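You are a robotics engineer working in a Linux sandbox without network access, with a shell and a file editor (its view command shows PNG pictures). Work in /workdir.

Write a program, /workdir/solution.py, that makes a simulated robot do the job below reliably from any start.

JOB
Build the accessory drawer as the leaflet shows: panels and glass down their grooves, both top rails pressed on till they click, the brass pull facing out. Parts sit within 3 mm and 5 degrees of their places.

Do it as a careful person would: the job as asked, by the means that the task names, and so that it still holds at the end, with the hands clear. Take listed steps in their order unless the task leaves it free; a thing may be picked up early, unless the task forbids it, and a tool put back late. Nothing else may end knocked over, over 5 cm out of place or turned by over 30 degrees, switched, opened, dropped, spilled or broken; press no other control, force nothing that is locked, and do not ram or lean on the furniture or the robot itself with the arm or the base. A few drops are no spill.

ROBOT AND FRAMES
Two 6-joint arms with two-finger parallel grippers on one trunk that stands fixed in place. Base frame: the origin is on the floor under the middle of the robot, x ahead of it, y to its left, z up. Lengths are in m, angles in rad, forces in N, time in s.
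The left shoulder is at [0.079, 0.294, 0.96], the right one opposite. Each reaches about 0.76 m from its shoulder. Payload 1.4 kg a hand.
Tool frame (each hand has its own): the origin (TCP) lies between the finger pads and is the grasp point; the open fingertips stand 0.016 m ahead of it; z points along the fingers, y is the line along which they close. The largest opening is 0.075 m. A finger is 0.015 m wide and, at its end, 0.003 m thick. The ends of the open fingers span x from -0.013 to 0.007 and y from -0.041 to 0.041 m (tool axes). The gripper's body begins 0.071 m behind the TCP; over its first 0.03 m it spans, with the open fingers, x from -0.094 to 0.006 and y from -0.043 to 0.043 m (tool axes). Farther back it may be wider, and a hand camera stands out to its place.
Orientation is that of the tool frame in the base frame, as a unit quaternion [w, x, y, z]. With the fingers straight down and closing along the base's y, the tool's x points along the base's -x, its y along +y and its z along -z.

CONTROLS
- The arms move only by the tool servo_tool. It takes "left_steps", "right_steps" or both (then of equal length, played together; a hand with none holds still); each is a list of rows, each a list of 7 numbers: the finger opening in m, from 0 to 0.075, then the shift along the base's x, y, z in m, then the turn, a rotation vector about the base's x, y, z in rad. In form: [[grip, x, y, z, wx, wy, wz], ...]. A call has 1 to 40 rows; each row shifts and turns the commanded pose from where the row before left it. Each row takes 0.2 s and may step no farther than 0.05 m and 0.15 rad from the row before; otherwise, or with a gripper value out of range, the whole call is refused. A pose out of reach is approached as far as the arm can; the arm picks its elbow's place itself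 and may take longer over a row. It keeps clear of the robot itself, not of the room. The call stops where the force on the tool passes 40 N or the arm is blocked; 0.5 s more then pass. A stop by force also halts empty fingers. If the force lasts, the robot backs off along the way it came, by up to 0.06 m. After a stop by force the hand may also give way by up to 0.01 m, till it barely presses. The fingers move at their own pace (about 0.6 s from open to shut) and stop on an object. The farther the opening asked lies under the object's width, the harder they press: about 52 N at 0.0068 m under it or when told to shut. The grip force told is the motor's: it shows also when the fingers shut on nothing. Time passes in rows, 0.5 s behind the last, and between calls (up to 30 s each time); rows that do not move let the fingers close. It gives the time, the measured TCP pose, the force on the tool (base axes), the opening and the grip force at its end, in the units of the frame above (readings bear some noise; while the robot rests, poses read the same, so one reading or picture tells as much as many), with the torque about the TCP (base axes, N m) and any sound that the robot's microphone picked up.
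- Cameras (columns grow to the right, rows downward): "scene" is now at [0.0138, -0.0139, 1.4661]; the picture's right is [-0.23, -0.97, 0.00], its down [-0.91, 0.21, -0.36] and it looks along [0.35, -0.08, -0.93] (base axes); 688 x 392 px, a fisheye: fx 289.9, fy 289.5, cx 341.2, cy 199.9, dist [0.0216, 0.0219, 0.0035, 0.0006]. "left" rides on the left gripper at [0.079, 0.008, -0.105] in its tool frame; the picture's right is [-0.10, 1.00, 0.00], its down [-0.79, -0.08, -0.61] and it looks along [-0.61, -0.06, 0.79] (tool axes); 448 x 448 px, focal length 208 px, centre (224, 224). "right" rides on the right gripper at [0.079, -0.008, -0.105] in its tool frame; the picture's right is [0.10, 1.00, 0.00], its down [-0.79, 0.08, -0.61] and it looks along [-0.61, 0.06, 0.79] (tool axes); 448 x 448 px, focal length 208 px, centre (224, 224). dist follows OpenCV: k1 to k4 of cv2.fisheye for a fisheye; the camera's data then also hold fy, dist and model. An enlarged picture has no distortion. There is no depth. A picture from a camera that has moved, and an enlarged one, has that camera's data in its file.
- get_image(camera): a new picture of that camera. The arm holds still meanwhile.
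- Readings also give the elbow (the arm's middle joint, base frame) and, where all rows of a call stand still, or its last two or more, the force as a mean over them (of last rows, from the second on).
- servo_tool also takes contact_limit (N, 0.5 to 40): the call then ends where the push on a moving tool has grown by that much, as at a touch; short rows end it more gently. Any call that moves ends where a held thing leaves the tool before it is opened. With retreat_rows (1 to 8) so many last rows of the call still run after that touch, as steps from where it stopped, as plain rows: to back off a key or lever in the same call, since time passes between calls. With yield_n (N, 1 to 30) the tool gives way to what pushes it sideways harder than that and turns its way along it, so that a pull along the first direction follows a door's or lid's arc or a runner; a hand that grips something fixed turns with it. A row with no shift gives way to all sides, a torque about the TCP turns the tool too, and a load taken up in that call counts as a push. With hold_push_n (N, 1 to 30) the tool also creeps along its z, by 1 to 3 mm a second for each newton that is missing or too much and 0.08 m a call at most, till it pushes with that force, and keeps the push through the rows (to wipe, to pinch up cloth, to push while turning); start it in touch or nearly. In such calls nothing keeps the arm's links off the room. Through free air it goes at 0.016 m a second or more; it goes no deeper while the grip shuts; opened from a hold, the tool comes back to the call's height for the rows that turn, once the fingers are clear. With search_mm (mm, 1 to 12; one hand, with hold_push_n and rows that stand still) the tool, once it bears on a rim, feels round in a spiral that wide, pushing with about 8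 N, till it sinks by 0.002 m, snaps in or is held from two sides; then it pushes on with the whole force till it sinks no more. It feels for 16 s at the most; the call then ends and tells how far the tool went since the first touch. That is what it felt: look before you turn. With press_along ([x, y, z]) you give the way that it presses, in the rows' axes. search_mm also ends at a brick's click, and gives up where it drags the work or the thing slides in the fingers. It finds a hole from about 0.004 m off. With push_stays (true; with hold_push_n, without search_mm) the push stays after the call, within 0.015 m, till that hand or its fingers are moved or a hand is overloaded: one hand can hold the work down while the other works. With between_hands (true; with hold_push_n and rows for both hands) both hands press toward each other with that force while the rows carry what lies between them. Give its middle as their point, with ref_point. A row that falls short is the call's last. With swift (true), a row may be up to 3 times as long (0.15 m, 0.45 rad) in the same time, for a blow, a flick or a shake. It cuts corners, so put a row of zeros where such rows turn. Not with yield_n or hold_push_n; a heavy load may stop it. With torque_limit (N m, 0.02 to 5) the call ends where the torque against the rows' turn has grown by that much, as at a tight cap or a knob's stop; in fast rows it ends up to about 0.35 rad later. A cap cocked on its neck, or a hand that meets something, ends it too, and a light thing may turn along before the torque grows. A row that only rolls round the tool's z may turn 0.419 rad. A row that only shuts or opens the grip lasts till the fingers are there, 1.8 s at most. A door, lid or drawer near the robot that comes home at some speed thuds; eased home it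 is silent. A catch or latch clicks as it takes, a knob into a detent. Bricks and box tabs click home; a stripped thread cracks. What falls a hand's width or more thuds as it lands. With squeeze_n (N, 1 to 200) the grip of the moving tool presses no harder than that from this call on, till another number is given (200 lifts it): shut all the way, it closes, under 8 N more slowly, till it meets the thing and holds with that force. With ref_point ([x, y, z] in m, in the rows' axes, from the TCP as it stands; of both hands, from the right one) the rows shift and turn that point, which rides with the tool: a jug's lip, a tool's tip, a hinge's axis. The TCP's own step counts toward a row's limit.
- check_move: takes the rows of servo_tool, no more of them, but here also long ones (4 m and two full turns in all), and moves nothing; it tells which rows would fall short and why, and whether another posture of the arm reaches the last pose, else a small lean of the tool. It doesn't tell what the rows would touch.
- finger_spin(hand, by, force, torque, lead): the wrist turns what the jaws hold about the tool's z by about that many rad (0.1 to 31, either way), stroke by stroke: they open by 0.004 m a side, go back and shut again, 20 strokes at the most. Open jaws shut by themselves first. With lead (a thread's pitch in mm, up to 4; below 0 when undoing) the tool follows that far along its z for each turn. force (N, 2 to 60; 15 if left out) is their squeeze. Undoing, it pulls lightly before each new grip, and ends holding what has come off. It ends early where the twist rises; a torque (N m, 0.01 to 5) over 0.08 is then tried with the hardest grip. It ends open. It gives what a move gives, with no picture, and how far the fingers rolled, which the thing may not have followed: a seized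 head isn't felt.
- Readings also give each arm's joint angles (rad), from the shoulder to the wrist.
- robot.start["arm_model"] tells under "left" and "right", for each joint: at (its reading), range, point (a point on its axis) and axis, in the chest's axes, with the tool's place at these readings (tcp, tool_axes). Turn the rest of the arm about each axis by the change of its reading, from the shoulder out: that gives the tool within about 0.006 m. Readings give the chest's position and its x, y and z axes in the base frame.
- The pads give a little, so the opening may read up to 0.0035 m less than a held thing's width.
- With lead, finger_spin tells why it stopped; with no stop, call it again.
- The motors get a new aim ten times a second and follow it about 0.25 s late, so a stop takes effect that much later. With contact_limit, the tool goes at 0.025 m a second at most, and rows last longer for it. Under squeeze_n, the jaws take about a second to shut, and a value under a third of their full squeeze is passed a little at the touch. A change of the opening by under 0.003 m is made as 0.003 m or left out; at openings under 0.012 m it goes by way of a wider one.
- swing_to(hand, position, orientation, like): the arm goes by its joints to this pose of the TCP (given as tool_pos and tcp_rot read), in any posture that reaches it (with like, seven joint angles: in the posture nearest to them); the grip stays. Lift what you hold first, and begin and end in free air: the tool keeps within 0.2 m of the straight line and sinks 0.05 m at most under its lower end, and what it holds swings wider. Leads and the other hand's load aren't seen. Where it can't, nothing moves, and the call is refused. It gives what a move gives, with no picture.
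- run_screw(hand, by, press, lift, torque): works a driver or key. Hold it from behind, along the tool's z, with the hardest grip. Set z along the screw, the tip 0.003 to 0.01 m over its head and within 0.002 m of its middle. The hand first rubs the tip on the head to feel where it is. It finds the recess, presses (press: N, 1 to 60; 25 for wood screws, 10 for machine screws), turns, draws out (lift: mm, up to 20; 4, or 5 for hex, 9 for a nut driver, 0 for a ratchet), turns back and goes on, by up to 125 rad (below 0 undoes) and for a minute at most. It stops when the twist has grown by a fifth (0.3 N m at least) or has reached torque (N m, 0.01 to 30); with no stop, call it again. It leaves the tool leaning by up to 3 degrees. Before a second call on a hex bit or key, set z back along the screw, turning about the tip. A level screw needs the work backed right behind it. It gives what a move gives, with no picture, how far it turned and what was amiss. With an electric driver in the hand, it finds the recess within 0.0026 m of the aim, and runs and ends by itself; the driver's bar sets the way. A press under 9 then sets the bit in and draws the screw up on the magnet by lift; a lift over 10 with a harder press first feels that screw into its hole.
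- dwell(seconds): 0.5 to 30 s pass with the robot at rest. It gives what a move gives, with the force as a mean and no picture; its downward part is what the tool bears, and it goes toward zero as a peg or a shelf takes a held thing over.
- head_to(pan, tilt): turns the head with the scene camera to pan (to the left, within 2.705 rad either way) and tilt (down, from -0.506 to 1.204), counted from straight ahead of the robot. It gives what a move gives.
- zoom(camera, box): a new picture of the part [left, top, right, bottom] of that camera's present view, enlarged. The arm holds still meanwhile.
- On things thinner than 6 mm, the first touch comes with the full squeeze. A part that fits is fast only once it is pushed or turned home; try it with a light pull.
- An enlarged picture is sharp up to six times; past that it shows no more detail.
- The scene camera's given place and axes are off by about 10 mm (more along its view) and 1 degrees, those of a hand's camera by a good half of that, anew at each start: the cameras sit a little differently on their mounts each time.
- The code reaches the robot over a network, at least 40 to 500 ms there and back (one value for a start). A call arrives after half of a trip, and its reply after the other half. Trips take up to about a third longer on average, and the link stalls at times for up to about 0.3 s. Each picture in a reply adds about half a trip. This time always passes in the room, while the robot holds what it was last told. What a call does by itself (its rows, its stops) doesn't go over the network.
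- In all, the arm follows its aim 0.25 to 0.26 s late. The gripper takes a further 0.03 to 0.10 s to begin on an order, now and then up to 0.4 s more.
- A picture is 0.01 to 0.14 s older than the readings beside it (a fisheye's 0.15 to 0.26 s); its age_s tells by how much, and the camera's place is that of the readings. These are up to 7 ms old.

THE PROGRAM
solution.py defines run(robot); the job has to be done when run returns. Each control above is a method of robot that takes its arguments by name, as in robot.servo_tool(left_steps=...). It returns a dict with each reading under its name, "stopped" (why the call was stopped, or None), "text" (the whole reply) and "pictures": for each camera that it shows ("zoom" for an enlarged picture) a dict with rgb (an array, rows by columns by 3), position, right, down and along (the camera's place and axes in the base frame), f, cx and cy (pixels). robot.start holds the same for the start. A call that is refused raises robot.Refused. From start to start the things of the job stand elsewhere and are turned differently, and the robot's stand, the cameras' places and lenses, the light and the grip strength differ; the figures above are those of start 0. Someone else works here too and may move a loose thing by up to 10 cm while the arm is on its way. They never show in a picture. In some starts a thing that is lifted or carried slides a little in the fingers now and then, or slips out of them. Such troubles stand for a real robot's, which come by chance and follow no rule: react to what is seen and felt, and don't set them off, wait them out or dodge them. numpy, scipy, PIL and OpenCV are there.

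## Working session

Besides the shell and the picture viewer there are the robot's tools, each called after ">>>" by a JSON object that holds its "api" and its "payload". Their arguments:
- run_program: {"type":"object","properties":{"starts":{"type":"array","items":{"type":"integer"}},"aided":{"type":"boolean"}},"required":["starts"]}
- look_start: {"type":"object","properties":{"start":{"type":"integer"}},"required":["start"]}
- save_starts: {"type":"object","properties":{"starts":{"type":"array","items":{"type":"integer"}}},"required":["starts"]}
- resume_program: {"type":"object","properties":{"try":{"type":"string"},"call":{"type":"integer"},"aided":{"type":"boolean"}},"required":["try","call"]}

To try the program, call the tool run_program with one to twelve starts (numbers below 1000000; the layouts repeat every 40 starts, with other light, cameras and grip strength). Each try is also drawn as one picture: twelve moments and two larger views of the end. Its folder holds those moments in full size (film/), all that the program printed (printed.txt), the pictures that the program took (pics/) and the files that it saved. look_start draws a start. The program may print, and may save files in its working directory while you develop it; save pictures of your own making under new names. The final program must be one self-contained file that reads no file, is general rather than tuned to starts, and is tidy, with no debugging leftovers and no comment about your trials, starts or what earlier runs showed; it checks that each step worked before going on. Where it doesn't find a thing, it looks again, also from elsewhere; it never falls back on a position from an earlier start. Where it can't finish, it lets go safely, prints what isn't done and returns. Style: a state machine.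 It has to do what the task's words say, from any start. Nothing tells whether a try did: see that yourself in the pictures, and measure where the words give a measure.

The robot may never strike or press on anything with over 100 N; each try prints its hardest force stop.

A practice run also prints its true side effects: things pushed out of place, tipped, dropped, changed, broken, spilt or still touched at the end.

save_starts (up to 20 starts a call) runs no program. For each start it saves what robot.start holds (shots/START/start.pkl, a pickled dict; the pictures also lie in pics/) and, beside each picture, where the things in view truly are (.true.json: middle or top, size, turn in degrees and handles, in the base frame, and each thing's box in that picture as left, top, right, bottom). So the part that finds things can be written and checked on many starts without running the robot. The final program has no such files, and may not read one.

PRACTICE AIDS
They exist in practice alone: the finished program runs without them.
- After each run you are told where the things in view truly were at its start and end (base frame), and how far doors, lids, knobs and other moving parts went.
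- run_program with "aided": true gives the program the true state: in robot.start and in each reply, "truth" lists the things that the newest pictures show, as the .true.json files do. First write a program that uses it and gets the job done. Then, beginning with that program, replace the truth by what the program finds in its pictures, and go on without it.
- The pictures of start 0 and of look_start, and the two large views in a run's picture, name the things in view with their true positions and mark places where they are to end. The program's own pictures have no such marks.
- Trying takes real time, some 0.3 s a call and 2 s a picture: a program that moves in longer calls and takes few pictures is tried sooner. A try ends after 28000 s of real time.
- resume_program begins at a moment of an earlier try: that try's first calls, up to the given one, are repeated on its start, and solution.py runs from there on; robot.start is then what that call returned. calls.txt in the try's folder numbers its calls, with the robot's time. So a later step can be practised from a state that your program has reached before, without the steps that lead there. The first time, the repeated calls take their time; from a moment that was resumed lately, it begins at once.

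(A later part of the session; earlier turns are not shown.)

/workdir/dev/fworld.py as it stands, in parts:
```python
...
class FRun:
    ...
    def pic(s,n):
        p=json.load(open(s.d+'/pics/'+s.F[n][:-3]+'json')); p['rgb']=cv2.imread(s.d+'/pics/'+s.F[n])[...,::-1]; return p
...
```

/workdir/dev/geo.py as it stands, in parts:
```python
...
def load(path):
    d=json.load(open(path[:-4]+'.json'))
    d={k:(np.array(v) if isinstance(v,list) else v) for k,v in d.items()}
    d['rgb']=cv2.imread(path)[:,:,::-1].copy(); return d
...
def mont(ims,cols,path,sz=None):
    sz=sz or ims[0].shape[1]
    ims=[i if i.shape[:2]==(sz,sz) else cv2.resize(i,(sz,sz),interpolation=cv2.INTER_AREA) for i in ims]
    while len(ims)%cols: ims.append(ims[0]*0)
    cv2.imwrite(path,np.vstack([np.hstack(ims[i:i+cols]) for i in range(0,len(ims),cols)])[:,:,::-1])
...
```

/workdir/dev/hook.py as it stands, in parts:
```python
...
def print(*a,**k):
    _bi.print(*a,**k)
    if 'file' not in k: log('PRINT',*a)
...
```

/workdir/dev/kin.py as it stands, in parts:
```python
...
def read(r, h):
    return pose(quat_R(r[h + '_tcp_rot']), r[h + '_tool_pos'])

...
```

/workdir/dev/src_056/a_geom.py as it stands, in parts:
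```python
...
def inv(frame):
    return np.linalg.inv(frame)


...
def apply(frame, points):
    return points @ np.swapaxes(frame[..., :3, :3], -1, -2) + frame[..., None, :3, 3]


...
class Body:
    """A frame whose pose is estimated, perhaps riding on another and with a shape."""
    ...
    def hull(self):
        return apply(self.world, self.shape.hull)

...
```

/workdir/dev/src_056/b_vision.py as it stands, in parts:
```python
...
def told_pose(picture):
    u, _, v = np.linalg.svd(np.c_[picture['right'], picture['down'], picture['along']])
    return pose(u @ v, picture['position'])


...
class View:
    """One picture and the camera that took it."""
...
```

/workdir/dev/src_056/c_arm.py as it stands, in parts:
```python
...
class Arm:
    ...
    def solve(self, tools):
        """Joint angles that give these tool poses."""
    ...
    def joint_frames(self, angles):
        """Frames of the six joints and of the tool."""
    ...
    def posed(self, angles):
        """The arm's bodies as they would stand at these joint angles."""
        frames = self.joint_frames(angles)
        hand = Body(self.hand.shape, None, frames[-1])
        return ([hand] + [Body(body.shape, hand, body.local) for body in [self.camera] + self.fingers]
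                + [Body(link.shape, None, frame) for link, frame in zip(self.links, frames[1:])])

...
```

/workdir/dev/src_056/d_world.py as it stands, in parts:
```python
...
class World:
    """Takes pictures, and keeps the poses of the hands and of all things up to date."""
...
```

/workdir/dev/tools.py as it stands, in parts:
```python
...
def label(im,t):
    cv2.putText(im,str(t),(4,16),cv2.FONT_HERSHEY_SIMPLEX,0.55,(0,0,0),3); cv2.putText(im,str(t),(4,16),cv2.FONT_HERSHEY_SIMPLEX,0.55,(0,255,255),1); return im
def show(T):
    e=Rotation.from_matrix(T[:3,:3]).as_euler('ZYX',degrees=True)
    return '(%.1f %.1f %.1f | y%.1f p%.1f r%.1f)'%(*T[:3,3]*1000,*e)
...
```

```bash
cd /workdir && cat src/c_arm.py; cat runs/056_start418/pics/522_right.json; cat runs/056_start418/pics/549_right.json
```

```text
# ---------------------------------------------------------------- arms

class Arm:
    """Kinematics of one arm, and how its true pose differs from its readings."""
    JOINTS = [0, 1, 3, 4, 5, 6]
    STIFFNESS = np.array([80, 80, 80, 10, 10, 10])
    DRIFT = spread(0.7, 2.0)

    def __init__(self, name, start):
        self.name = name
        self.side = 1 if name == 'left' else -1
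        self.measure_links(start['arm_model'][name], np.array(start['chest position']))
        self.hand = Body(palm_shape())
        self.fingers = [Body(finger_shape(s), self.hand) for s in (1, -1)]
        self.lens = start['pictures'][name]
        self.camera = Body(Shape([block(-12, 12, -12, 12, -26, -2)], coarse=12), self.hand)
        self.camera.expect(inv(self.told(start)) @ told_pose(self.lens), spread(0.5, [4, 4, 8]))
        sizes = zip(self.lengths / MM, (45, 38, 40), (45, 38, 90))
        self.links = [Body(Shape([block(-back, half, -half, half, -30, length + 35)], coarse=40))
                      for length, half, back in sizes]
        self.bodies = [self.hand, self.camera] + self.fingers + self.links
        self.error = np.zeros(24)
        self.error_cov = np.diag(np.r_[(np.array([0.5, 0.6, 0.6, 1.5, 1.5, 2.0]) * DEG) ** 2,
                                       np.diag(spread([0.2, 0.2, 0.8], [7, 7, 1.5])), np.diag(spread(1.5, 3)), np.diag(self.DRIFT)])
        self.angles = self.solve(self.told(start))
        self.load = None
        self.grip = WIDEST
        self.update(start)
        self.aim = self.tool

    def measure_links(self, model, chest):
        points, axes = np.array(model['point']) + chest, np.array(model['axis'])
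        tool = pose(np.array(model['tool_axes']).T, model['tcp'] + chest)
        wrist = points[6] + axes[6] * ((points[5] - points[6]) @ axes[6])
        self.base = np.r_[points[0, :2], points[1, 2]]
        self.shoulder = norm(points[1, :2] - points[0, :2])
        self.lengths = norm(np.diff([points[1], points[3], points[4], wrist], axis=0))
        self.wrist = apply(inv(tool), wrist[None])[0]
        angles = self.solve(tool)
        signs = np.sign((axes[self.JOINTS] * self.jacobian(angles)[:3].T).sum(1))
        room = (np.array(model['range']) - np.array(model['at'])[:, None])[self.JOINTS]
        self.limits = np.sort(angles[:, None] + signs[:, None] * room, 1)
        self.limits[2, 0] = 0.3

    def told(self, reading):
        w, x, y, z = reading[self.name + '_tcp_rot']
        return pose(Rotation.from_quat([x, y, z, w]).as_matrix(), reading[self.name + '_tool_pos'])

    def solve(self, tools):
        """Joint angles that give these tool poses."""
        turn = tools[..., :3, :3]
        x, y, z = np.moveaxis(tools[..., :3, 3] + turn @ self.wrist - self.base, -1, 0)
        heading = np.arctan2(y, x)
        c, s = np.cos(heading), np.sin(heading)
        across = c[..., None] * turn[..., 1, :] - s[..., None] * turn[..., 0, :]
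        pitch = np.arctan2(c * turn[..., 0, 2] + s * turn[..., 1, 2], turn[..., 2, 2]) % (2 * np.pi)
        upper, fore, last = self.lengths
        out, up = np.hypot(x, y) - self.shoulder - last * np.sin(pitch), z - last * np.cos(pitch)
        elbow = np.arccos(np.clip((out ** 2 + up ** 2 - upper ** 2 - fore ** 2) / (2 * upper * fore), -1, 1))
        shoulder = np.arctan2(out, up) - np.arctan2(fore * np.sin(elbow), upper + fore * np.cos(elbow))
        return np.stack([heading, shoulder, elbow, pitch - shoulder - elbow,
                         -np.arcsin(np.clip(across[..., 2], -1, 1)), np.arctan2(across[..., 0], across[..., 1])], -1)

    def joint_frames(self, angles):
        """Frames of the six joints and of the tool."""
        steps = [pose(rot_z(angles[0]), self.base), pose(rot_y(angles[1]), (self.shoulder, 0, 0)),
                 pose(rot_y(angles[2]), (0, 0, self.lengths[0])), pose(rot_y(angles[3]), (0, 0, self.lengths[1])),
                 pose(rot_x(angles[4]), (0, 0, self.lengths[2])), pose(rot_z(angles[5])), shift(*-self.wrist)]
        frames = steps[:1]
        for step in steps[1:]:
            frames.append(frames[-1] @ step)
        return np.array(frames)

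    def jacobian(self, angles):
        """Turn and shift of the tool, in base axes, for each joint."""
        frames = self.joint_frames(angles)
        axes = frames[range(6), :3, [2, 1, 1, 1, 0, 2]]
        return np.vstack([axes.T, np.cross(axes, frames[6, :3, 3] - frames[:6, :3, 3]).T])

    def wound_up(self, point, force):
        """The command under which the soft joints exert this force on a point that does not give way."""
        wrench = np.r_[np.cross(point - self.hand.world[:3, 3], force), force]
        angles = self.angles + wrench @ self.jacobian(self.angles) / self.STIFFNESS
        return self.tool_at(angles.clip(*(self.limits + [0.02, -0.02]).T))

    def room(self, angles):
        """How far the joints are from their ends."""
        return np.minimum(angles - self.limits[:, 0], self.limits[:, 1] - angles).min(-1)

    def strain(self, tools):
        """A cost that grows as these tool poses near the end of the arm's reach."""
        room = self.room(self.solve(tools))
        return np.where(room > 0.06, (np.maximum(0.4 - room, 0) / 0.12) ** 2, np.inf)

    def elbow_is_out(self, tool):
        """Whether the elbow keeps away from the trunk at this tool pose, and on the way there from rest."""
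        x, y, _ = np.array([self.joint_frames(angles)[2, :3, 3] for angles in np.linspace(self.solve(tool), self.rest_angles, 5)]).T
        return (x[0] > 0.08 or abs(y[0]) > 0.22) and (abs(y) > 0.16 - 0.9 * x).all()

    def within_reach(self, tool):
        """Joint angles for the reading that brings the hand truly nearest to this pose."""
        return self.nearest_angles(self.reading_for(tool))

    def nearest_angles(self, tool):
        """Joint angles for this reading, or for the nearest that the joints allow."""
        angles, bounds = self.solve(tool), (self.limits + [0.02, -0.02]).T
        if self.room(angles) > 0.02:
            return angles
        return least_squares(lambda tried: to_twist(inv(tool) @ self.tool_at(tried)) * np.repeat([0.15, 1], 3),
                             np.clip(angles, *bounds), bounds=bounds, method='dogbox', max_nfev=8).x

    def tool_at(self, angles):
        return self.joint_frames(angles)[-1]

    def error_map(self, tool):
        """How joint, base, tool and passing errors displace the tool, in its own axes."""
        return np.hstack([twist_map(pose(tool[:3, :3])) @ self.jacobian(self.solve(tool)),
                          twist_map(shift(-0.4, 0, -BOARD_TOP) @ tool), np.eye(6), np.eye(6)])

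    def correction(self, tool):
        return from_twist(self.error_map(tool) @ self.error)

    def reading_for(self, tool):
        """The reading at which the hand truly is at this pose."""
        return tool @ inv(self.correction(tool @ inv(self.correction(tool))))

    def update(self, reading):
        self.tool = self.told(reading)
        self.opening = reading[self.name + '_opening']
        before, self.angles = self.angles, self.solve(self.tool)
        kept = np.r_[np.ones(18), np.full(6, np.exp(-norm(self.angles - before) / 0.5))]
        self.error = self.error * kept
        self.error_cov = self.error_cov * np.outer(kept, kept)
        self.error_cov[18:, 18:] += self.DRIFT * (1.001 - kept[-1] ** 2)
        for finger, s in zip(self.fingers, (1, -1)):
            finger.local = shift(y=s * self.opening / 2)
        for link, frame in zip(self.links, self.joint_frames(self.angles)[1:]):
            link.local = frame
        self.predict()

    def predict(self):
        effect = self.error_map(self.tool)
        self.hand.expect(self.tool @ self.correction(self.tool), effect @ self.error_cov @ effect.T)

    def loosen(self, cov):
        self.error_cov[18:, 18:] += cov
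        self.predict()

    def learn(self):
        """Take the hand's fitted pose into the error model."""
        hand, effect = self.hand, self.error_map(self.tool)
        self.error_cov[18:, 18:] += hand.prior_cov - effect @ self.error_cov @ effect.T
        gain = self.error_cov @ effect.T @ inv(hand.prior_cov)
        self.error = self.error + gain @ (to_twist(inv(self.tool) @ hand.local) - to_twist(self.correction(self.tool)))
        self.error_cov = self.error_cov + gain @ (hand.cov - hand.prior_cov) @ gain.T
        self.error_cov = (self.error_cov + self.error_cov.T) / 2
        self.loosen(0.02 * self.DRIFT)

    def hull(self, opening):
        """Points on the gripper, in the tool's frame."""
        return np.vstack([f.shape.hull + [0, s * opening / 2, 0] for f, s in zip(self.fingers, (1, -1))]
                         + [self.hand.shape.hull, apply(self.camera.local, self.camera.shape.hull)])

    @property
    def laden_hull(self):
        points = self.hull(max(self.opening, self.grip))
        return np.vstack([points, apply(self.load.local, self.load.shape.hull)]) if self.load else points

    def posed(self, angles):
        """The arm's bodies as they would stand at these joint angles."""
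        frames = self.joint_frames(angles)
        hand = Body(self.hand.shape, None, frames[-1])
        return ([hand] + [Body(body.shape, hand, body.local) for body in [self.camera] + self.fingers]
                + [Body(link.shape, None, frame) for link, frame in zip(self.links, frames[1:])])

    @property
    def rest_angles(self):
        return np.array([1.25 * self.side, -0.35, 1.85, 1.2, 0.0, 0.0])

    @property
    def parked(self):
        return norm(self.angles - self.rest_angles) < 0.2


def rows_through(frames, grip, speed):
    """Servo rows that lead through the poses, starting, sinking and ending gently."""
    frames = np.array(frames)
    turns, shifts = Rotation.from_matrix(frames[:, :3, :3]), np.diff(frames[:, :3, 3], axis=0)
    steps = np.max([norm(shifts), (turns[1:] * turns[:-1].inv()).magnitude() / 3, -shifts[:, 2] * speed / 0.08], 0)
    marks = np.r_[0, np.cumsum(steps + 1e-9)]
    count = int(marks[-1] / (0.2 * speed)) + (4 if marks[-1] > 0.1 * speed else 2)
    pace = np.minimum(np.minimum(np.arange(count) + 1, count - np.arange(count)), 3)
    rows, last = [], frames[0]
    for at in np.interp(np.cumsum(pace) / pace.sum() * marks[-1], marks, np.arange(len(marks))):
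        k = min(int(at), len(frames) - 2)
        frame = between(frames[k], frames[k + 1], at - k)
        rows.append([float(v) for v in (grip, *(frame - last)[:3, 3], *rotvec(frame[:3, :3] @ last[:3, :3].T))])
        last = frame
    return rows


{"position": [0.0453, -0.3127, 1.0345], "right": [-0.9194, 0.3928, -0.019], "down": [0.0393, 0.1398, 0.9894], "along": [0.3913, 0.909, -0.144], "f": 207.9, "cx": 224.0, "cy": 224.0, "age_s": 0.08}{"position": [0.0481, -0.3115, 1.0331], "right": [-0.7281, 0.685, -0.0228], "down": [0.0838, 0.122, 0.989], "along": [0.6803, 0.7183, -0.1462], "f": 207.9, "cx": 224.0, "cy": 224.0, "age_s": 0.077}
```

```bash
cd /workdir && cat dev/fworld.py; cat dev/tools.py | head -40; sed -n 1,135p src/f_plan.py
```

```text
# offline world from a final-build run (no log): pictures are picked among those the run took
exec(open('/workdir/dev/tools.py').read())
class FRun:
    def __init__(s,d):
        s.d=d; L=[l.split() for l in open(d+'/calls.txt')]
        s.kind={int(l[0]):l[-1] for l in L}
        calls=[int(l[0]) for l in L if l[-1] in ('zoom','get_image')]
        fs=sorted((f for f in os.listdir(d+'/pics') if f.endswith('png') and not f.startswith('000')),key=lambda f:int(f.split('_')[0]))
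        s.F=dict(zip(calls[::-1],fs[::-1]))
        class O: start=pickle.load(open('/workdir/shots/%d/start.pkl'%(int(d.split('start')[1])%40),'rb'))
        s.w=World(O); s.w.arms=[]
    def pic(s,n):
        p=json.load(open(s.d+'/pics/'+s.F[n][:-3]+'json')); p['rgb']=cv2.imread(s.d+'/pics/'+s.F[n])[...,::-1]; return p
    def at(s,n):
        w=s.w; pics=[]
        while s.kind.get(n)=='zoom' and len(pics)<22: pics.append(s.pic(n)); n+=1
        views=[View(p,w.head) for p in pics]
        def cv(points,arm=None):
            def sc(v):
                px,dp=v.project(points); return v.frames(px,dp).mean()*3+np.ptp(px,axis=0).max()/v.size[0]-norm(px.mean(0)/v.size-0.5)
            return max(views,key=sc)
        w.close_view=cv; w.overview=lambda: views[:3]
        return views[:3]
    def done(s,k):
        w=s.w
        for p,seat in list(zip(w.parts,(0,0,1,0,0,1,0)))[:k]: p.parent,p.local,p.done,p.found=w.drawer,p.seats[seat],True,True
import glob,pickle,json,time,sys,os
import numpy as np,cv2
os.system("rm -f /tmp/a.png")
np.set_printoptions(precision=3,suppress=True,linewidth=170)
for f in sorted(glob.glob('/workdir/src/*.py')): exec(compile(open(f).read(),f,'exec'))
def overlay(view,bodies,scenery=None,k=1,step=5):
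    im=np.asarray(view.lens['rgb'])[...,::-1].copy()
    if k!=1: im=cv2.resize(im,None,fx=k,fy=k,interpolation=cv2.INTER_CUBIC)
    cols=[(0,0,255),(0,200,0),(255,0,255),(255,100,0),(0,140,255),(200,200,0)]
    for i,b in enumerate(bodies):
        if not len(b.shape.points): continue
        p,px,n=view.edge_points(b,scenery or bodies,step/k,5000)
        for u,v in (px+.5)*k-.5: cv2.circle(im,(int(round(u*4)),int(round(v*4))),3,cols[i%6],-1,cv2.LINE_AA,2)
    return im
def mont(ims,cols,size=None,out='/tmp/a.png'):
    size=size or ims[0].shape[1]
    ims=[cv2.resize(i,(size,int(i.shape[0]*size/i.shape[1])),interpolation=cv2.INTER_AREA if i.shape[1]>size else cv2.INTER_CUBIC) for i in ims]
    h=max(i.shape[0] for i in ims); rows=(len(ims)+cols-1)//cols
    W=np.zeros((rows*h,cols*size,3),np.uint8)
    for k,i in enumerate(ims): W[k//cols*h:k//cols*h+i.shape[0],k%cols*size:(k%cols+1)*size]=i
    cv2.imwrite(out,W)
def label(im,t):
    cv2.putText(im,str(t),(4,16),cv2.FONT_HERSHEY_SIMPLEX,0.55,(0,0,0),3); cv2.putText(im,str(t),(4,16),cv2.FONT_HERSHEY_SIMPLEX,0.55,(0,255,255),1); return im
def show(T):
    e=Rotation.from_matrix(T[:3,:3]).as_euler('ZYX',degrees=True)
    return '(%.1f %.1f %.1f | y%.1f p%.1f r%.1f)'%(*T[:3,3]*1000,*e)
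def tw(T):
    t=to_twist(T); return '[%.2f %.2f %.2f deg %.1f %.1f %.1f mm]'%(*t[:3]/DEG,*t[3:]/MM)
def sd(c):
    t=np.sqrt(np.diag(c)); return '<%.2f %.2f %.2f deg %.2f %.2f %.2f mm>'%(*t[:3]/DEG,*t[3:]/MM)
def load_log(d):
    out=[]; f=open(d+'/log.pkl','rb')
    while True:
        try: out.append(pickle.load(f))
        except EOFError: return out
class EndOfLog(BaseException): pass
class Replay:
    class Refused(Exception): pass
    def __init__(s,d):
        s.d=d; s.log=load_log(d); s.n=0; s.t=0
# ---------------------------------------------------------------- planning

def pinches():
    """Tool poses with the fingertips at the origin, and a cost for how they lean."""
    return [(spot(0, 0, 6 * abs(np.sin(lean * DEG)), flip) @ pose(tool_turn(0, lean * DEG)) @ spot(0, 0, -16),
             (lean / 25) ** 2) for lean, flip in product(range(-28, 50, 7), (0, 180))]


class Grasps:
    """Tool poses in a thing's frame: as the fingers come to it, and once they have shut on it."""
    SPAN = {Panel: 60, Rail: 90, Pull: 15}
    STYLES = {  # height of the fingertips in mm, roll and skew against the part in degrees, cost
        Panel: [(6, 0, 0, 0)],
        Rail: [(-4.2, 0, 0, 0), (-1, 0, 0, 3), (2.3, 0, 0, 10), (-4.2, 0, 25, 6), (-4.2, 0, -25, 6)],
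        Pull: [(-2.5, 0, 0, 0), (-1, 0, 0, 0.5), (-1, -5, 0, 2), (1, -5, 0, 5), (4, -8, 0, 14)]}

    def __init__(self, *rows):
        self.take, self.hold, self.width, gape, self.cost = map(np.array, zip(*rows))
        self.opening = self.width + gape

    def like(self, frame, task):
        """Which grasps, on a thing in this pose, turn the hand much as in that transfer."""
        return ((frame @ self.take) * (task.origin @ task.take))[:, :3, :3].sum((1, 2)) > 1 + 2 * np.cos(18 * DEG)

    @classmethod
    def from_above(cls, part):
        span, (length, width, height) = cls.SPAN[type(part)], 2 * part.shape.half
        gape = 0.024 if isinstance(part, Panel) else 0.015
        for tool, cost in pinches():
            for along, (tips, roll, skew, extra) in product(range(-span, span + 1, 15), cls.STYLES[type(part)]):
                yield (spot(along, 0, tips, skew) @ pose(rot_x(roll * DEG)) @ tool, spot(along, 0, tips) @ tool,
                       width, gape, cost + extra + (along / min(35, 0.7 * span)) ** 2)
            for along in (0, 30, -30) * isinstance(part, Rail):
                on_its_side = pose(rot_x(-90 * DEG)) @ spot(along, 0, 0) @ tool
                yield on_its_side, on_its_side, height, gape, cost + 8 + abs(along) / 30
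        for roll, heading in product(range(0, 360, 6), (90, -90) * isinstance(part, Pull)):
            endwise = pose(rot_x(roll * DEG) @ tool_turn(heading * DEG, 0)) @ spot(0, 0, -12)
            yield endwise, endwise, length, gape, 8
            if not roll % 12:
                shallow = endwise @ spot(0, 0, -6)
                yield shallow, shallow, length, gape, 16

    @staticmethod
    def across(panel):
        """From a face, with the fingers on the two long edges, or one of them in the glass's notch."""
        length, thickness, height = panel.shape.half / MM
        alongs = [0] + [way * along for along in np.arange(35, length - 9, 12) for way in (1, -1)]
        depths = [(6, 0), (2.5, 1), (-0.3, 3), (-1.6, 5)]
        for (tool, cost), face, along, (under, extra) in product(pinches(), (90, -90), alongs, depths):
            cut = NOTCH * (panel.shape.clear and not along)
            hold = spot(0, 0, -cut / 2) @ pose(rot_x(face * DEG)) @ spot(along, 0, -thickness - under) @ tool
            yield hold @ spot(0, 0, -1.5), hold, (2 * height - cut) * MM, 0.012, cost + extra + (along / 60) ** 2

    @staticmethod
    def behind(panel, way):
        """With the fingers at one end, to push the panel along its length."""
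        length, thickness, _ = panel.shape.half / MM
        for (tool, cost), face, tips in product(pinches(), (90, -90), (-4, 0.5)):
            take, hold = (pose(rot_x(face * DEG)) @ spot(-way * (length + gap), 0, tips - thickness) @ tool for gap in (24, 8))
            yield take, hold, 0.03, 0, cost

    @staticmethod
    def at_rim(part, sides, alongs=(0,)):
        """By the faces, from the edges that lie so many degrees round from the top one."""
        for (tool, cost), side, along in product(pinches(), sides, alongs):
            hold = pose(rot_y(side * DEG)) @ shift(along, 0, part.shape.half[0 if side % 180 else 2] - part.DEPTH) @ tool
            yield hold, hold, 2 * part.shape.half[1], 0.028, cost + (along / 0.06) ** 2

    @staticmethod
    def on_drawer(with_back):
        places = [(spot(x, y, 60, yaw), 0.022) for x in (-139, 139) for y in (-99, 99) for yaw in (0, 90)]
        places += [(spot(x, 99, 60), 0.008) for x in (-70, 0, 70)] * with_back
        for (place, width), (tool, cost) in product(places, pinches()):
            yield place @ tool, place @ tool, width, 0.02, cost


class Transfer:
    """One hand takes a thing with one grasp to a goal on the drawer or on the board, or else to the other hand."""

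    def __init__(self, thing, arm, grasps, index, base=None, goal=None, entry=0.0):
        self.thing, self.arm, self.index, self.base, self.goal, self.entry = thing, arm, index, base, goal, entry
        self.origin = thing.world
        self.along_fingers = thing.fallen or thing.parent is not None
        self.setbacks, self.lookouts, self.giver = 0, [], None
        self.take, self.hold = grasps.take[index], grasps.hold[index]
        self.width, self.opening = grasps.width[index], min(grasps.opening[index], WIDEST)
        self.resumed = entry > 0 and self.entered

    def over_thing(self, height):
        return drawn_back(self.thing.world @ self.take, height, self.along_fingers)

    def over_goal(self, height):
        return raised(self.base.world @ self.goal, height)

    @property
    def can_turn_back(self):
        return self.base is not None and (self.giver is None or self.thing.rack is not None)

    def turn_back(self, board):
        """Make the part's rack, or the place that it came from, the goal."""
        self.base, self.goal, self.entry = board, self.thing.rack, RACK_TOP * MM
        if self.goal is None:
            self.goal, self.entry = inv(board.world) @ self.origin, 0.0

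    @property
    def entered(self):
        return self.base is not None and self.thing.in_guides(self.over_goal(0), self.entry)

    @property
    def gripped(self):
        return max(self.width - 3.5 * MM, self.width / 4) < self.arm.opening < self.width + 1.5 * MM


class Push(Transfer):
    """The fingers shove the thing to its goal without shutting on it."""


class Planner:
    """Chooses hands, grasps and places from what the arms can reach."""
    EXTRA_MOVE, HOPELESS = 5.0, 60.0
    WALLS = Shape([block(-150, 150, -110, 110, 0, POST_TOP + 12)])

    def __init__(self, world):
        self.world = world
        self.grasps = {part: Grasps(*Grasps.from_above(part)) for part in world.parts}
        self.picks = {}
        self.drags = 0

    def crowding(self, arm, tools, openings, obstacles):
        """A cost that grows as the gripper nears the obstacles."""
        cost = np.zeros(len(tools))
        for opening in np.unique(openings):
            hull, same = arm.hull(opening), openings == opening
            free = clearance(apply(tools[same], hull), obstacles, 0.08 * np.maximum(-hull[:, 2] - 0.01, 0), 0.02)
            tips = np.vstack([hull[hull[:, 2] > 0] + np.array([x, y, 0]) * MM for x in (-5, 5) for y in (-3, 3)])
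```

```bash
cd /workdir && sed -n 135,426p src/f_plan.py; grep -n "def ray_hits" -A22 src/a_geom.py; grep -n "def clearance" -A22 src/a_geom.py
```

```text
            tips = np.vstack([hull[hull[:, 2] > 0] + np.array([x, y, 0]) * MM for x in (-5, 5) for y in (-3, 3)])
            tight = clearance(apply(tools[same], tips), obstacles, 0, 0.01) < -2 * MM
            cramped = (0.03 - clearance(apply(tools[same], hull), [self.world.trunk], 0, 0.03)) / 0.005
            cost[same] = np.where(free > -0.5 * MM, 2.0 * tight + cramped ** 2 + np.maximum(1.5 - free / MM, 0), np.inf)
        return cost

    def access_costs(self, part, arm, frame, holds, *apart, grasps=None):
        """Cost of having the hand at each of these grasps while the part rests in this pose."""
        grasps, tools = grasps or self.grasps[part], frame @ holds
        cost = arm.strain(tools) + np.minimum(arm.strain(drawn_back(tools, 0.04, part.fallen)), 30) / 2
        usable = np.isfinite(cost)
        others = self.world.obstacles(part, *apart)
        cost[usable] += self.crowding(arm, tools[usable], grasps.opening[usable], others + [Body(part.shape, None, frame)])
        cost[usable] += self.crowding(arm, tools[usable], grasps.width[usable], others)
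        return cost

    @staticmethod
    def discouragement(part, arm, grasps):
        """What grasps cost more because such ones failed where the part now lies."""
        return 3 * sum(grasps.like(part.world, task) for task in part.failures_here() if task.arm is arm) ** 2

    def pick_costs(self, part, arm, *apart):
        """Cost of taking the part where it lies, with each grasp."""
        if (part, arm, apart) not in self.picks:
            grasps = self.grasps[part]
            access = self.access_costs(part, arm, part.world, grasps.take, *apart) if part.found else 0
            self.picks[part, arm, apart] = grasps.cost + access + self.discouragement(part, arm, grasps)
        return self.picks[part, arm, apart]

    def least_pick(self, part, *apart):
        return min(self.pick_costs(part, arm, *apart).min(initial=self.HOPELESS) for arm in self.world.arms)

    def hindered(self, part, drawers):
        """For each pose of the drawer, whether its walls would be in the way of all good grasps on the part."""
        grasps, drawer = self.grasps[part], self.world.drawer
        limit = self.least_pick(part, drawer) + self.EXTRA_MOVE
        hands = np.array([apply(part.world @ grasps.take[k], arm.hull(grasps.opening[k])[::5]) for arm in self.world.arms
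                          for k in np.flatnonzero(self.pick_costs(part, arm, drawer) < limit)] or [part.hull])
        walls = [[Body(self.WALLS, None, frame)] for frame in drawers]
        return np.array([clearance(part.hull, wall, 0, 0.1) < 0.09 and clearance(hands, wall).max() < 0.008 for wall in walls])

    def teeters(self, part):
        """Whether the part hangs over the board's edge, from where it may topple."""
        board = self.world.board
        return isinstance(part, Pull) and (abs(inv(board.world) @ part.world)[:2, 3] > board.shape.half[:2]).any()

    def seat_costs(self, part, arm, seat, drawers):
        """Cost of each grasp for setting the part into this seat, for each pose of the drawer."""
        world, grasps = self.world, self.grasps[part]
        around = [Body(world.drawer.shape), Body(part.shape, None, seat)]
        around += [Body(other.shape, None, place) for other in world.parts[:world.parts.index(part)] for place in other.seats]
        usable = np.isfinite(self.crowding(arm, seat @ grasps.hold, grasps.opening, around))
        tools = drawers[:, None] @ (seat @ grasps.hold[usable])
        cost = np.full((len(drawers), len(usable)), np.inf)
        cost[:, usable] = arm.strain(tools) + arm.strain(raised(tools, part.ENTRY + 0.016))
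        return cost + 2 * np.maximum(grasps.cost - 3, 0)

    def effort(self, part, seat, drawers):
        """Least cost of seating the part, at once or after a change of grasp, for each pose of the drawer."""
        best = np.full(len(drawers), self.HOPELESS)
        for arm, turn in product(self.world.arms, part.TURNS):
            picks = self.grasps[part].cost if part.fallen else self.pick_costs(part, arm, self.world.drawer)
            if np.isfinite(picks).any():
                seats = self.seat_costs(part, arm, seat @ turn, drawers)
                best = np.minimum(best, (picks + seats).min(1))
                if not isinstance(part, Panel):
                    best = np.minimum(best, picks.min() + self.EXTRA_MOVE + (self.grasps[part].cost + seats).min(1))
        return best

    def shared_efforts(self, part, drawers):
        """For each free seat that the part may take, the effort for it and for its twin."""
        seats = self.world.free_seats(part)
        twins = [other for other in self.world.to_do if other.seats is part.seats and other is not part]
        return np.array([self.effort(part, seat, drawers) + sum(self.effort(twin, rest, drawers) for twin in twins)
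                         for seat, rest in zip(seats, seats[::-1])])

    def to_seat(self, part, seats):
        """The cheapest transfer of the part to one of these seats, after its cost."""
        drawer, best = self.world.drawer, (np.inf, None)
        for arm, seat in product(self.world.arms, seats):
            cost = self.pick_costs(part, arm) + self.seat_costs(part, arm, seat, drawer.world[None])[0]
            if cost.min() < best[0]:
                best = cost.min(), Transfer(part, arm, self.grasps[part], cost.argmin(), drawer, seat, part.ENTRY)
        if best[1] and isinstance(part, Panel) and part.failures:
            self.widen(best[1])
        return best

    def widen(self, task):
        """A panel that was dropped may topple at a touch, so the fingers open wider if they have room."""
        opening = task.opening + 0.02
        if np.isfinite(self.crowding(task.arm, task.over_thing(0)[None], np.array([opening]), self.world.obstacles())[0]):
            task.opening = opening

    def free_places(self, part):
        """Level poses on the board at which the part would lie clear of everything."""
        world, half = self.world, part.shape.half
        places = np.array([spot(side * x, y, 0, yaw) for side in (-1, 1) for x in range(230, 420, 30)
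                           for y in range(-135, 136, 30) for yaw in range(0, 360, 30)])
        length, width = half[:2] / MM + [12, 22]
        outline = points_along([((-length, y, 4), (length, y, 4)) for y in np.linspace(-width, width, 13)], 5)[0]
        spots = abs(apply(places, outline))
        places = places[(spots[..., 0].min(1) > 0.195) & (spots.max(1) < [0.45, 0.18, 1]).all(1)]
        return places[clearance(apply(world.board.world @ places, outline), world.obstacles(part)) > 0]

    def to_board(self, part, seats, drawer):
        """The best transfer to a free place from which the part is easy to seat, after its cost."""
        world, grasps, best = self.world, self.grasps[part], (np.inf, None)
        places = self.free_places(part)
        frames = world.board.world @ places
        uprights = frames @ part.resting(part.RESTS[0][0])
        for arm in world.arms:
            later = grasps.cost + np.min([self.seat_costs(part, arm, seat @ turn, drawer[None])[0]
                                          for seat, turn in product(seats, part.TURNS)], 0).clip(0, 20)
            onward = (later + arm.strain(uprights[:, None] @ grasps.hold)).min(1) + norm((uprights - part.world)[:, :3, 3])
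            for roll, extra, *righting in part.RESTS + (part.SIDE_RESTS if part.world[2, 2] < 0.5 else []):
                if extra > best[0]:
                    break
                picks, goals = self.pick_costs(part, arm) + extra + self.EXTRA_MOVE, places @ part.resting(roll)
                turning = [frames @ part.resting(stage) for stage in righting]
                rough = onward + (picks + arm.strain((world.board.world @ goals)[:, None] @ grasps.hold)).min(1)
                rough += sum((arm.strain(stage[:, None] @ grasps.hold) for stage in turning), np.zeros(1)).min(-1)
                for k in np.argsort(rough)[:min(8, np.isfinite(rough).sum())]:
                    now = picks + self.access_costs(part, arm, world.board.world @ goals[k], grasps.hold)
                    cost = now.min() + (later + self.access_costs(part, arm, uprights[k], grasps.hold)).min()
                    cost += np.min(sum(self.access_costs(part, arm, stage[k], grasps.hold) for stage in turning))
                    if cost < best[0]:
                        best = cost, Transfer(part, arm, grasps, now.argmin(), world.board, goals[k])
        return best

    def cheapest(self, kind, part, grasps, costs_for, *goal):
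        """The cheapest transfer of this kind for either hand, after its cost; grasps that failed here cost more."""
        options = []
        for arm in self.world.arms:
            cost = grasps.cost + costs_for(arm) + self.discouragement(part, arm, grasps)
            options.append((cost.min(), kind(part, arm, grasps, cost.argmin(), *goal)))
        return min(options, key=lambda option: option[0])

    def pick_up(self, panel):
        """Ways to take up a lying panel, or to push it out to where the fingers have room, each after its cost."""
        world, alongs = self.world, np.linspace(-1, 1, 7) * (panel.shape.half[0] - 0.015)
        anyhow = Grasps(*Grasps.across(panel), *Grasps.at_rim(panel, (90, -90)), *Grasps.at_rim(panel, (0, 180), alongs))

        def access(grasps, frame):
            return lambda arm: self.access_costs(panel, arm, frame, grasps.take, grasps=grasps)

        yield self.cheapest(Transfer, panel, anyhow, access(anyhow, panel.world))
        for way in (1, -1):
            behind = Grasps(*Grasps.behind(panel, way))
            for distance in np.arange(0.02, 0.11, 0.015):
                frame = panel.world @ shift(way * distance)
                goal = inv(world.board.world) @ frame
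                gaps = clearance(apply(np.array([frame, panel.world]), panel.shape.hull), world.obstacles(panel))
                if gaps[0] < min(gaps[1], 0) - 3 * MM or not -0.08 < goal[1, 3] < 0.11:
                    break
                later = min((anyhow.cost + access(anyhow, frame)(arm)).min() for arm in world.arms)
                cost, push = self.cheapest(Push, panel, behind, lambda arm: sum(access(behind, at)(arm) for at in (panel.world, frame)) / 2,
                                           world.board, goal)
                yield cost + later + self.EXTRA_MOVE + 20 * distance, push

    def turn_over(self, rail):
        """The transfer that takes a rail near one end, for the other hand to take it from the other face."""
        world, grasps = self.world, Grasps(*Grasps.at_rim(rail, (0,), (0.06, -0.06)))

        def costs_for(arm):
            onward = min(self.seat_costs(rail, world.other(arm), seat @ turn, world.drawer.world[None]).min()
                         for seat, turn in product(world.free_seats(rail), rail.TURNS))
            return self.access_costs(rail, arm, rail.world, grasps.take, grasps=grasps) + min(onward, 2 * self.EXTRA_MOVE)

        cost, transfer = self.cheapest(Transfer, rail, grasps, costs_for)
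        return transfer if np.isfinite(cost) else None

    def next_holds(self, held):
        """Transfers with which the free hand could go on with a held part, each after its cost."""
        world, part, arm = self.world, held.thing, self.world.other(held.arm)
        grasps, options = self.grasps[part], []
        for seat, turn in product(world.free_seats(part), part.TURNS):
            cost = grasps.cost + self.seat_costs(part, arm, seat @ turn, world.drawer.world[None])[0]
            options += [(cost[k], Transfer(part, arm, grasps, k, world.drawer, seat @ turn, part.ENTRY)) for k in np.argsort(cost)[:25]]
        if not held.giver:
            ends = Grasps(*Grasps.at_rim(part, (90, -90)))
            options += [(cost + 2 * self.EXTRA_MOVE, Transfer(part, arm, ends, k)) for k, cost in enumerate(ends.cost)]
        return [(cost, task) for cost, task in options if cost < self.HOPELESS
                and clearance(apply(task.over_thing(0), arm.hull(task.opening)), held.arm.bodies[:4]) > 0.015]

    def handovers(self, held):
        """Poses in which to hold the part out, each with the other hand's transfer, the best first."""
        world, part, giver, taker = self.world, held.thing, held.arm, self.world.other(held.arm)
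        angles = list(product(range(0, 360, 20), range(-60, 61, 20), range(0, 360, 20)))
        turns = np.array([pose(turn) for turn in Rotation.from_euler('ZYX', angles, degrees=True).as_matrix()])
        frames = np.concatenate([shift(*place) @ turns for place in product((0.36, 0.44, 0.52), (-0.08, 0, 0.08), (0.94, 1.01))])
        frames = frames[giver.strain(frames @ inv(part.local)) < 4]
        gives, options = frames @ inv(part.local), self.next_holds(held)
        effort = giver.strain(gives) + 10 * norm((frames - world.board.world)[:, :3, 3])
        costs = np.array([cost + effort + taker.strain(frames @ task.take) + taker.strain(frames @ task.take @ shift(z=-0.07))
                          for cost, task in options]).ravel()
        for index in np.argsort(costs)[:min(400, np.isfinite(costs).sum())]:
            task, k = options[index // len(frames)][1], index % len(frames)
            tools = {giver: gives[k], taker: frames[k] @ task.take @ shift(z=-0.035)}
            giving, taking = (arm.posed(arm.solve(tool)) for arm, tool in tools.items())
            points = np.vstack([body.hull for body in giving[:4] + giving[5:] + taking[:4] + taking[5:]] + [apply(frames[k], part.shape.hull)])
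            if (all(arm.elbow_is_out(tool) for arm, tool in tools.items()) and clearance(points, world.obstacles(part)) > 0.04
                    and clearance(np.vstack([body.hull for body in taking]), giving) > 0.025):
                task.giver = held
                yield gives[k], task

    def drawer_paths(self):
        """Ways to slide the drawer between the racks and to turn it there, in the board's frame."""
        start = inv(self.world.board.world) @ self.world.drawer.world
        for y, way in product((25, 0, -25, -50), (1, -1)):
            middle = spot(0, y, 0, yaw_of(start) / DEG)
            shares = np.linspace(0, 1, int(norm((middle - start)[:3, 3]) / 0.015) + 2)
            yield np.array([between(start, middle, share) for share in shares]
                           + [middle @ spot(0, 0, 0, way * turn) for turn in range(6, 181, 6)])

    def best_drawer_path(self, loose, hemmed_in):
        """The path after which the rest of the job is easiest, and the loose parts in its way."""
        world, best = self.world, (np.inf, None, [])
        paths = list(self.drawer_paths())
        firsts = {id(part.seats): part for part in world.to_do[::-1]}.values()
        efforts = sum(self.shared_efforts(part, world.board.world @ np.concatenate(paths)).min(0) for part in firsts)
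        outline = Shape([block(-158, 158, -118, 118, 4, 5)]).hull
        for path, effort in zip(paths, np.split(efforts, np.cumsum([len(path) for path in paths]))):
            spots, steps = apply(world.board.world @ path, outline), np.arange(len(path))
            free = clearance(spots, world.obstacles(world.drawer, *loose))
            blocked = np.cumsum(free < min(free[0], 0)) > 0
            met = [(np.cumsum(clearance(spots, [part]) < 0.005) * steps > 0)
                   | self.hindered(part, world.board.world @ path) | self.teeters(part) for part in loose]
            clearing = sum(hit * (self.EXTRA_MOVE + self.least_pick(part) - self.least_pick(part, world.drawer))
                           for part, hit in zip(loose, met))
            clearing += 600 * (0.1 - clearance(spots, hemmed_in, 0, 0.1)) + 100 * (0.04 - clearance(spots, [world.trunk], 0, 0.04))
            slight = np.array([near(path[0], frame, 5, 10) for frame in path])
            moving = (steps > 0) * (self.EXTRA_MOVE * 2 ** max(self.drags - 3, 0) + self.HOPELESS * slight) + 0.15 * steps
            cost = np.where(blocked, np.inf, effort + clearing + moving)
            end = cost.argmin()
            if cost[end] < best[0]:
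                best = cost[end], path[:end + 1], [part for part, hit in zip(loose, met) if hit[end]]
        return best[1:]

    def drag_along(self, path):
        """The transfer that takes the drawer farthest along the path."""
        world, options = self.world, []
        grasps = Grasps(*Grasps.on_drawer(world.parts[0].done))
        for arm in world.arms:
            tools = (world.board.world @ path)[:, None] @ grasps.hold
            strain = np.maximum.accumulate(arm.strain(tools) + arm.strain(raised(tools, 0.05)) / 2)
            usable = np.flatnonzero(strain[1] < 6)
            usable = usable[np.isfinite(self.crowding(arm, tools[0, usable], grasps.opening[usable], world.obstacles()))]
            failed = sum((grasps.like(world.drawer.world, task) for task in world.drawer.failures), 0 * grasps.cost)
            for k in usable:
                free = clearance(apply(tools[:, k], arm.hull(grasps.opening[k])), world.obstacles(world.drawer))
                count = np.cumprod((strain[:, k] < 6) & (free > min(0.012, free[0] - MM))).sum()
                if count > 1:
                    cost = grasps.cost[k] + 3 * failed[k] ** 2 + strain[count - 1, k] - count + self.EXTRA_MOVE * (count < len(path))
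                    options.append((cost, Transfer(world.drawer, arm, grasps, k, world.board, path[:count])))
        return min(options, key=lambda option: option[0])[1] if options else None

    def make_room(self, *hemmed_in):
        """A transfer after which the drawer stands better or can be moved, or None."""
        loose = [part for part in self.world.to_do if part.found and not isinstance(part, Panel) and len(part.failures) < 3]
        path, in_the_way = self.best_drawer_path(loose, hemmed_in)
        while in_the_way:
            part = in_the_way[0]
            transfer = self.to_board(part, part.seats, self.world.board.world @ path[-1])[1]
            if transfer:
                return transfer
            loose.remove(part)
            path, in_the_way = self.best_drawer_path(loose, hemmed_in)
        self.drags += len(path) > 1
        return self.drag_along(path) if len(path) > 1 else None

    def next_transfer(self):
        """What to move next, or None if there is no way."""
        world, self.picks = self.world, {}
        part, drawer = world.to_do[0], world.drawer.world
        if part.overturned:
            return self.turn_over(part)
        for seat, turn in product(world.free_seats(part), part.TURNS):
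            if part.in_guides(drawer @ seat @ turn, part.ENTRY):
                return self.to_seat(part, [seat @ turn])[1]
        efforts = self.shared_efforts(part, drawer[None])[:, 0]
        if part is world.parts[0] or max(efforts.min(), self.least_pick(part) * (not part.fallen)) > 2 * self.EXTRA_MOVE:
            transfer = self.make_room()
            if transfer:
                return transfer
        seat = world.free_seats(part)[efforts.argmin()]
        options = [self.to_seat(part, seat @ part.TURNS)]
        if options[0][0] > self.EXTRA_MOVE and not isinstance(part, Panel):
            options.append(self.to_board(part, [seat], drawer))
        if options[0][0] > (4 * self.EXTRA_MOVE if part.fallen else self.HOPELESS) and isinstance(part, Panel):
            options += self.pick_up(part)
        return min(options, key=lambda option: option[0])[1] or self.make_room(part)

342:def clearance(points, bodies, margins=0.0, enough=0.05):
343-    """Least distance, beyond their margins, of each set of points (..., n, 3) from the bodies."""
344-    flat = points.reshape(-1, 3).astype(np.float32)
345-    least = np.full(len(flat), enough, np.float32)
346-    for body in bodies:
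347-        box = body.box
348-        close = np.flatnonzero(((flat > box.min(0) - enough) & (flat < box.max(0) + enough)).all(1))
349-        if len(close):
350-            spots = flat[close].T
351-            found = least[close]
352-            for planes in body.planes.astype(np.float32):
353-                found = np.minimum(found, (planes[:, :3] @ spots + planes[:, 3:]).max(0))
354-            least[close] = found
355-    return (least.reshape(points.shape[:-1]) - margins).min(-1)
356-
357-
```

```bash
cd /workdir && export OMP_NUM_THREADS=1 && grep -n "def ray_hits" -A16 src/*.py; cat > /tmp/t1.py <<'E'
exec(open('/workdir/dev/fworld.py').read())
d='/workdir/runs/056_start418'
R=FRun(d)
class O: start=pickle.load(open('/workdir/shots/%d/start.pkl'%(418%40),'rb'))
w=World(O)
arm=w.arms[1]
ims=[]
for n in (480,506,532,589,615):
    p=R.pic(n)
    cam=told_pose(p); tool=cam@inv(arm.camera.local)
    ang=arm.solve(tool); print(n,show(tool),ang, 'eye',cam[:3,3],'shoulder',arm.joint_frames(ang)[1][:3,3],'elbow',arm.joint_frames(ang)[2][:3,3])
    bodies=arm.posed(ang)
    v=View(p,Body(None,None,cam)) if False else None
    im=p['rgb'][...,::-1].copy()
    for b,c in zip(bodies[4:6]+[w.trunk],[(0,0,255),(0,255,0),(255,0,0)]):
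        P=apply(inv(cam),np.vstack([b.hull]+[(b.hull[i]+b.hull)/2 for i in range(0,len(b.hull),5)]))
        P=P[P[:,2]>0.01]
        for u,vv in P[:,:2]/P[:,2:]*p['f']+224:
            if 0<=u<448 and 0<=vv<448: cv2.circle(im,(int(u),int(vv)),1,c,-1)
    ims.append(label(im,n))
mont(ims,3,448)
E
python /tmp/t1.py
```

```text
src/b_vision.py:30:def ray_hits(eye, points, planes, reach=1.0, shrink=0.3 * MM):
src/b_vision.py-31-    """Whether the rays from the eye through the points enter a block before `reach`."""
src/b_vision.py-32-    hit = np.zeros(len(points), bool)
src/b_vision.py-33-    rays = (points - eye).T.astype(np.float32)
src/b_vision.py-34-    for faces in planes:
src/b_vision.py-35-        rate = faces[:, :3].astype(np.float32) @ rays + np.float32(1e-12)
src/b_vision.py-36-        at = -(faces[:, :3] @ eye + faces[:, 3] + shrink).astype(np.float32)[:, None] / rate
src/b_vision.py-37-        enter = np.where(rate < 0, at, 0).max(0)
src/b_vision.py-38-        hit |= enter < np.minimum(np.where(rate > 0, at, reach).min(0), reach)
src/b_vision.py-39-    return hit
src/b_vision.py-40-
src/b_vision.py-41-
src/b_vision.py-42-class View:
src/b_vision.py-43-    """One picture and the camera that took it."""
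src/b_vision.py-44-
src/b_vision.py-45-    def __init__(self, picture, camera):
src/b_vision.py-46-        self.lens = picture
480 (96.1 -193.0 1016.0 | y-119.7 p43.9 r176.2) [ 1.422 -1.152  2.071  1.473  0.188  0.268] eye [ 0.045 -0.313  1.034] shoulder [ 0.063 -0.28   0.96 ] elbow [ 0.027 -0.519  1.067]
506 (137.0 -216.6 1014.3 | y-139.6 p43.8 r176.5) [ 0.825 -1.161  2.081  1.456  0.021  0.086] eye [ 0.048 -0.311  1.033] shoulder [ 0.074 -0.286  0.96 ] elbow [-0.091 -0.463  1.065]
532 (97.5 -192.7 1014.1 | y-119.5 p44.0 r176.7) [ 1.424 -1.156  2.081  1.467  0.198  0.268] eye [ 0.046 -0.312  1.032] shoulder [ 0.063 -0.28   0.96 ] elbow [ 0.028 -0.519  1.066]
589 (95.8 -192.4 1015.2 | y-119.3 p44.2 r176.6) [ 1.467 -1.155  2.076  1.473  0.223  0.296] eye [ 0.045 -0.312  1.033] shoulder [ 0.062 -0.28   0.96 ] elbow [ 0.037 -0.521  1.067]
615 (137.0 -215.8 1013.6 | y-139.2 p43.8 r176.9) [ 0.874 -1.161  2.085  1.453  0.06   0.117] eye [ 0.048 -0.311  1.032] shoulder [ 0.073 -0.285  0.96 ] elbow [-0.082 -0.471  1.065]
```

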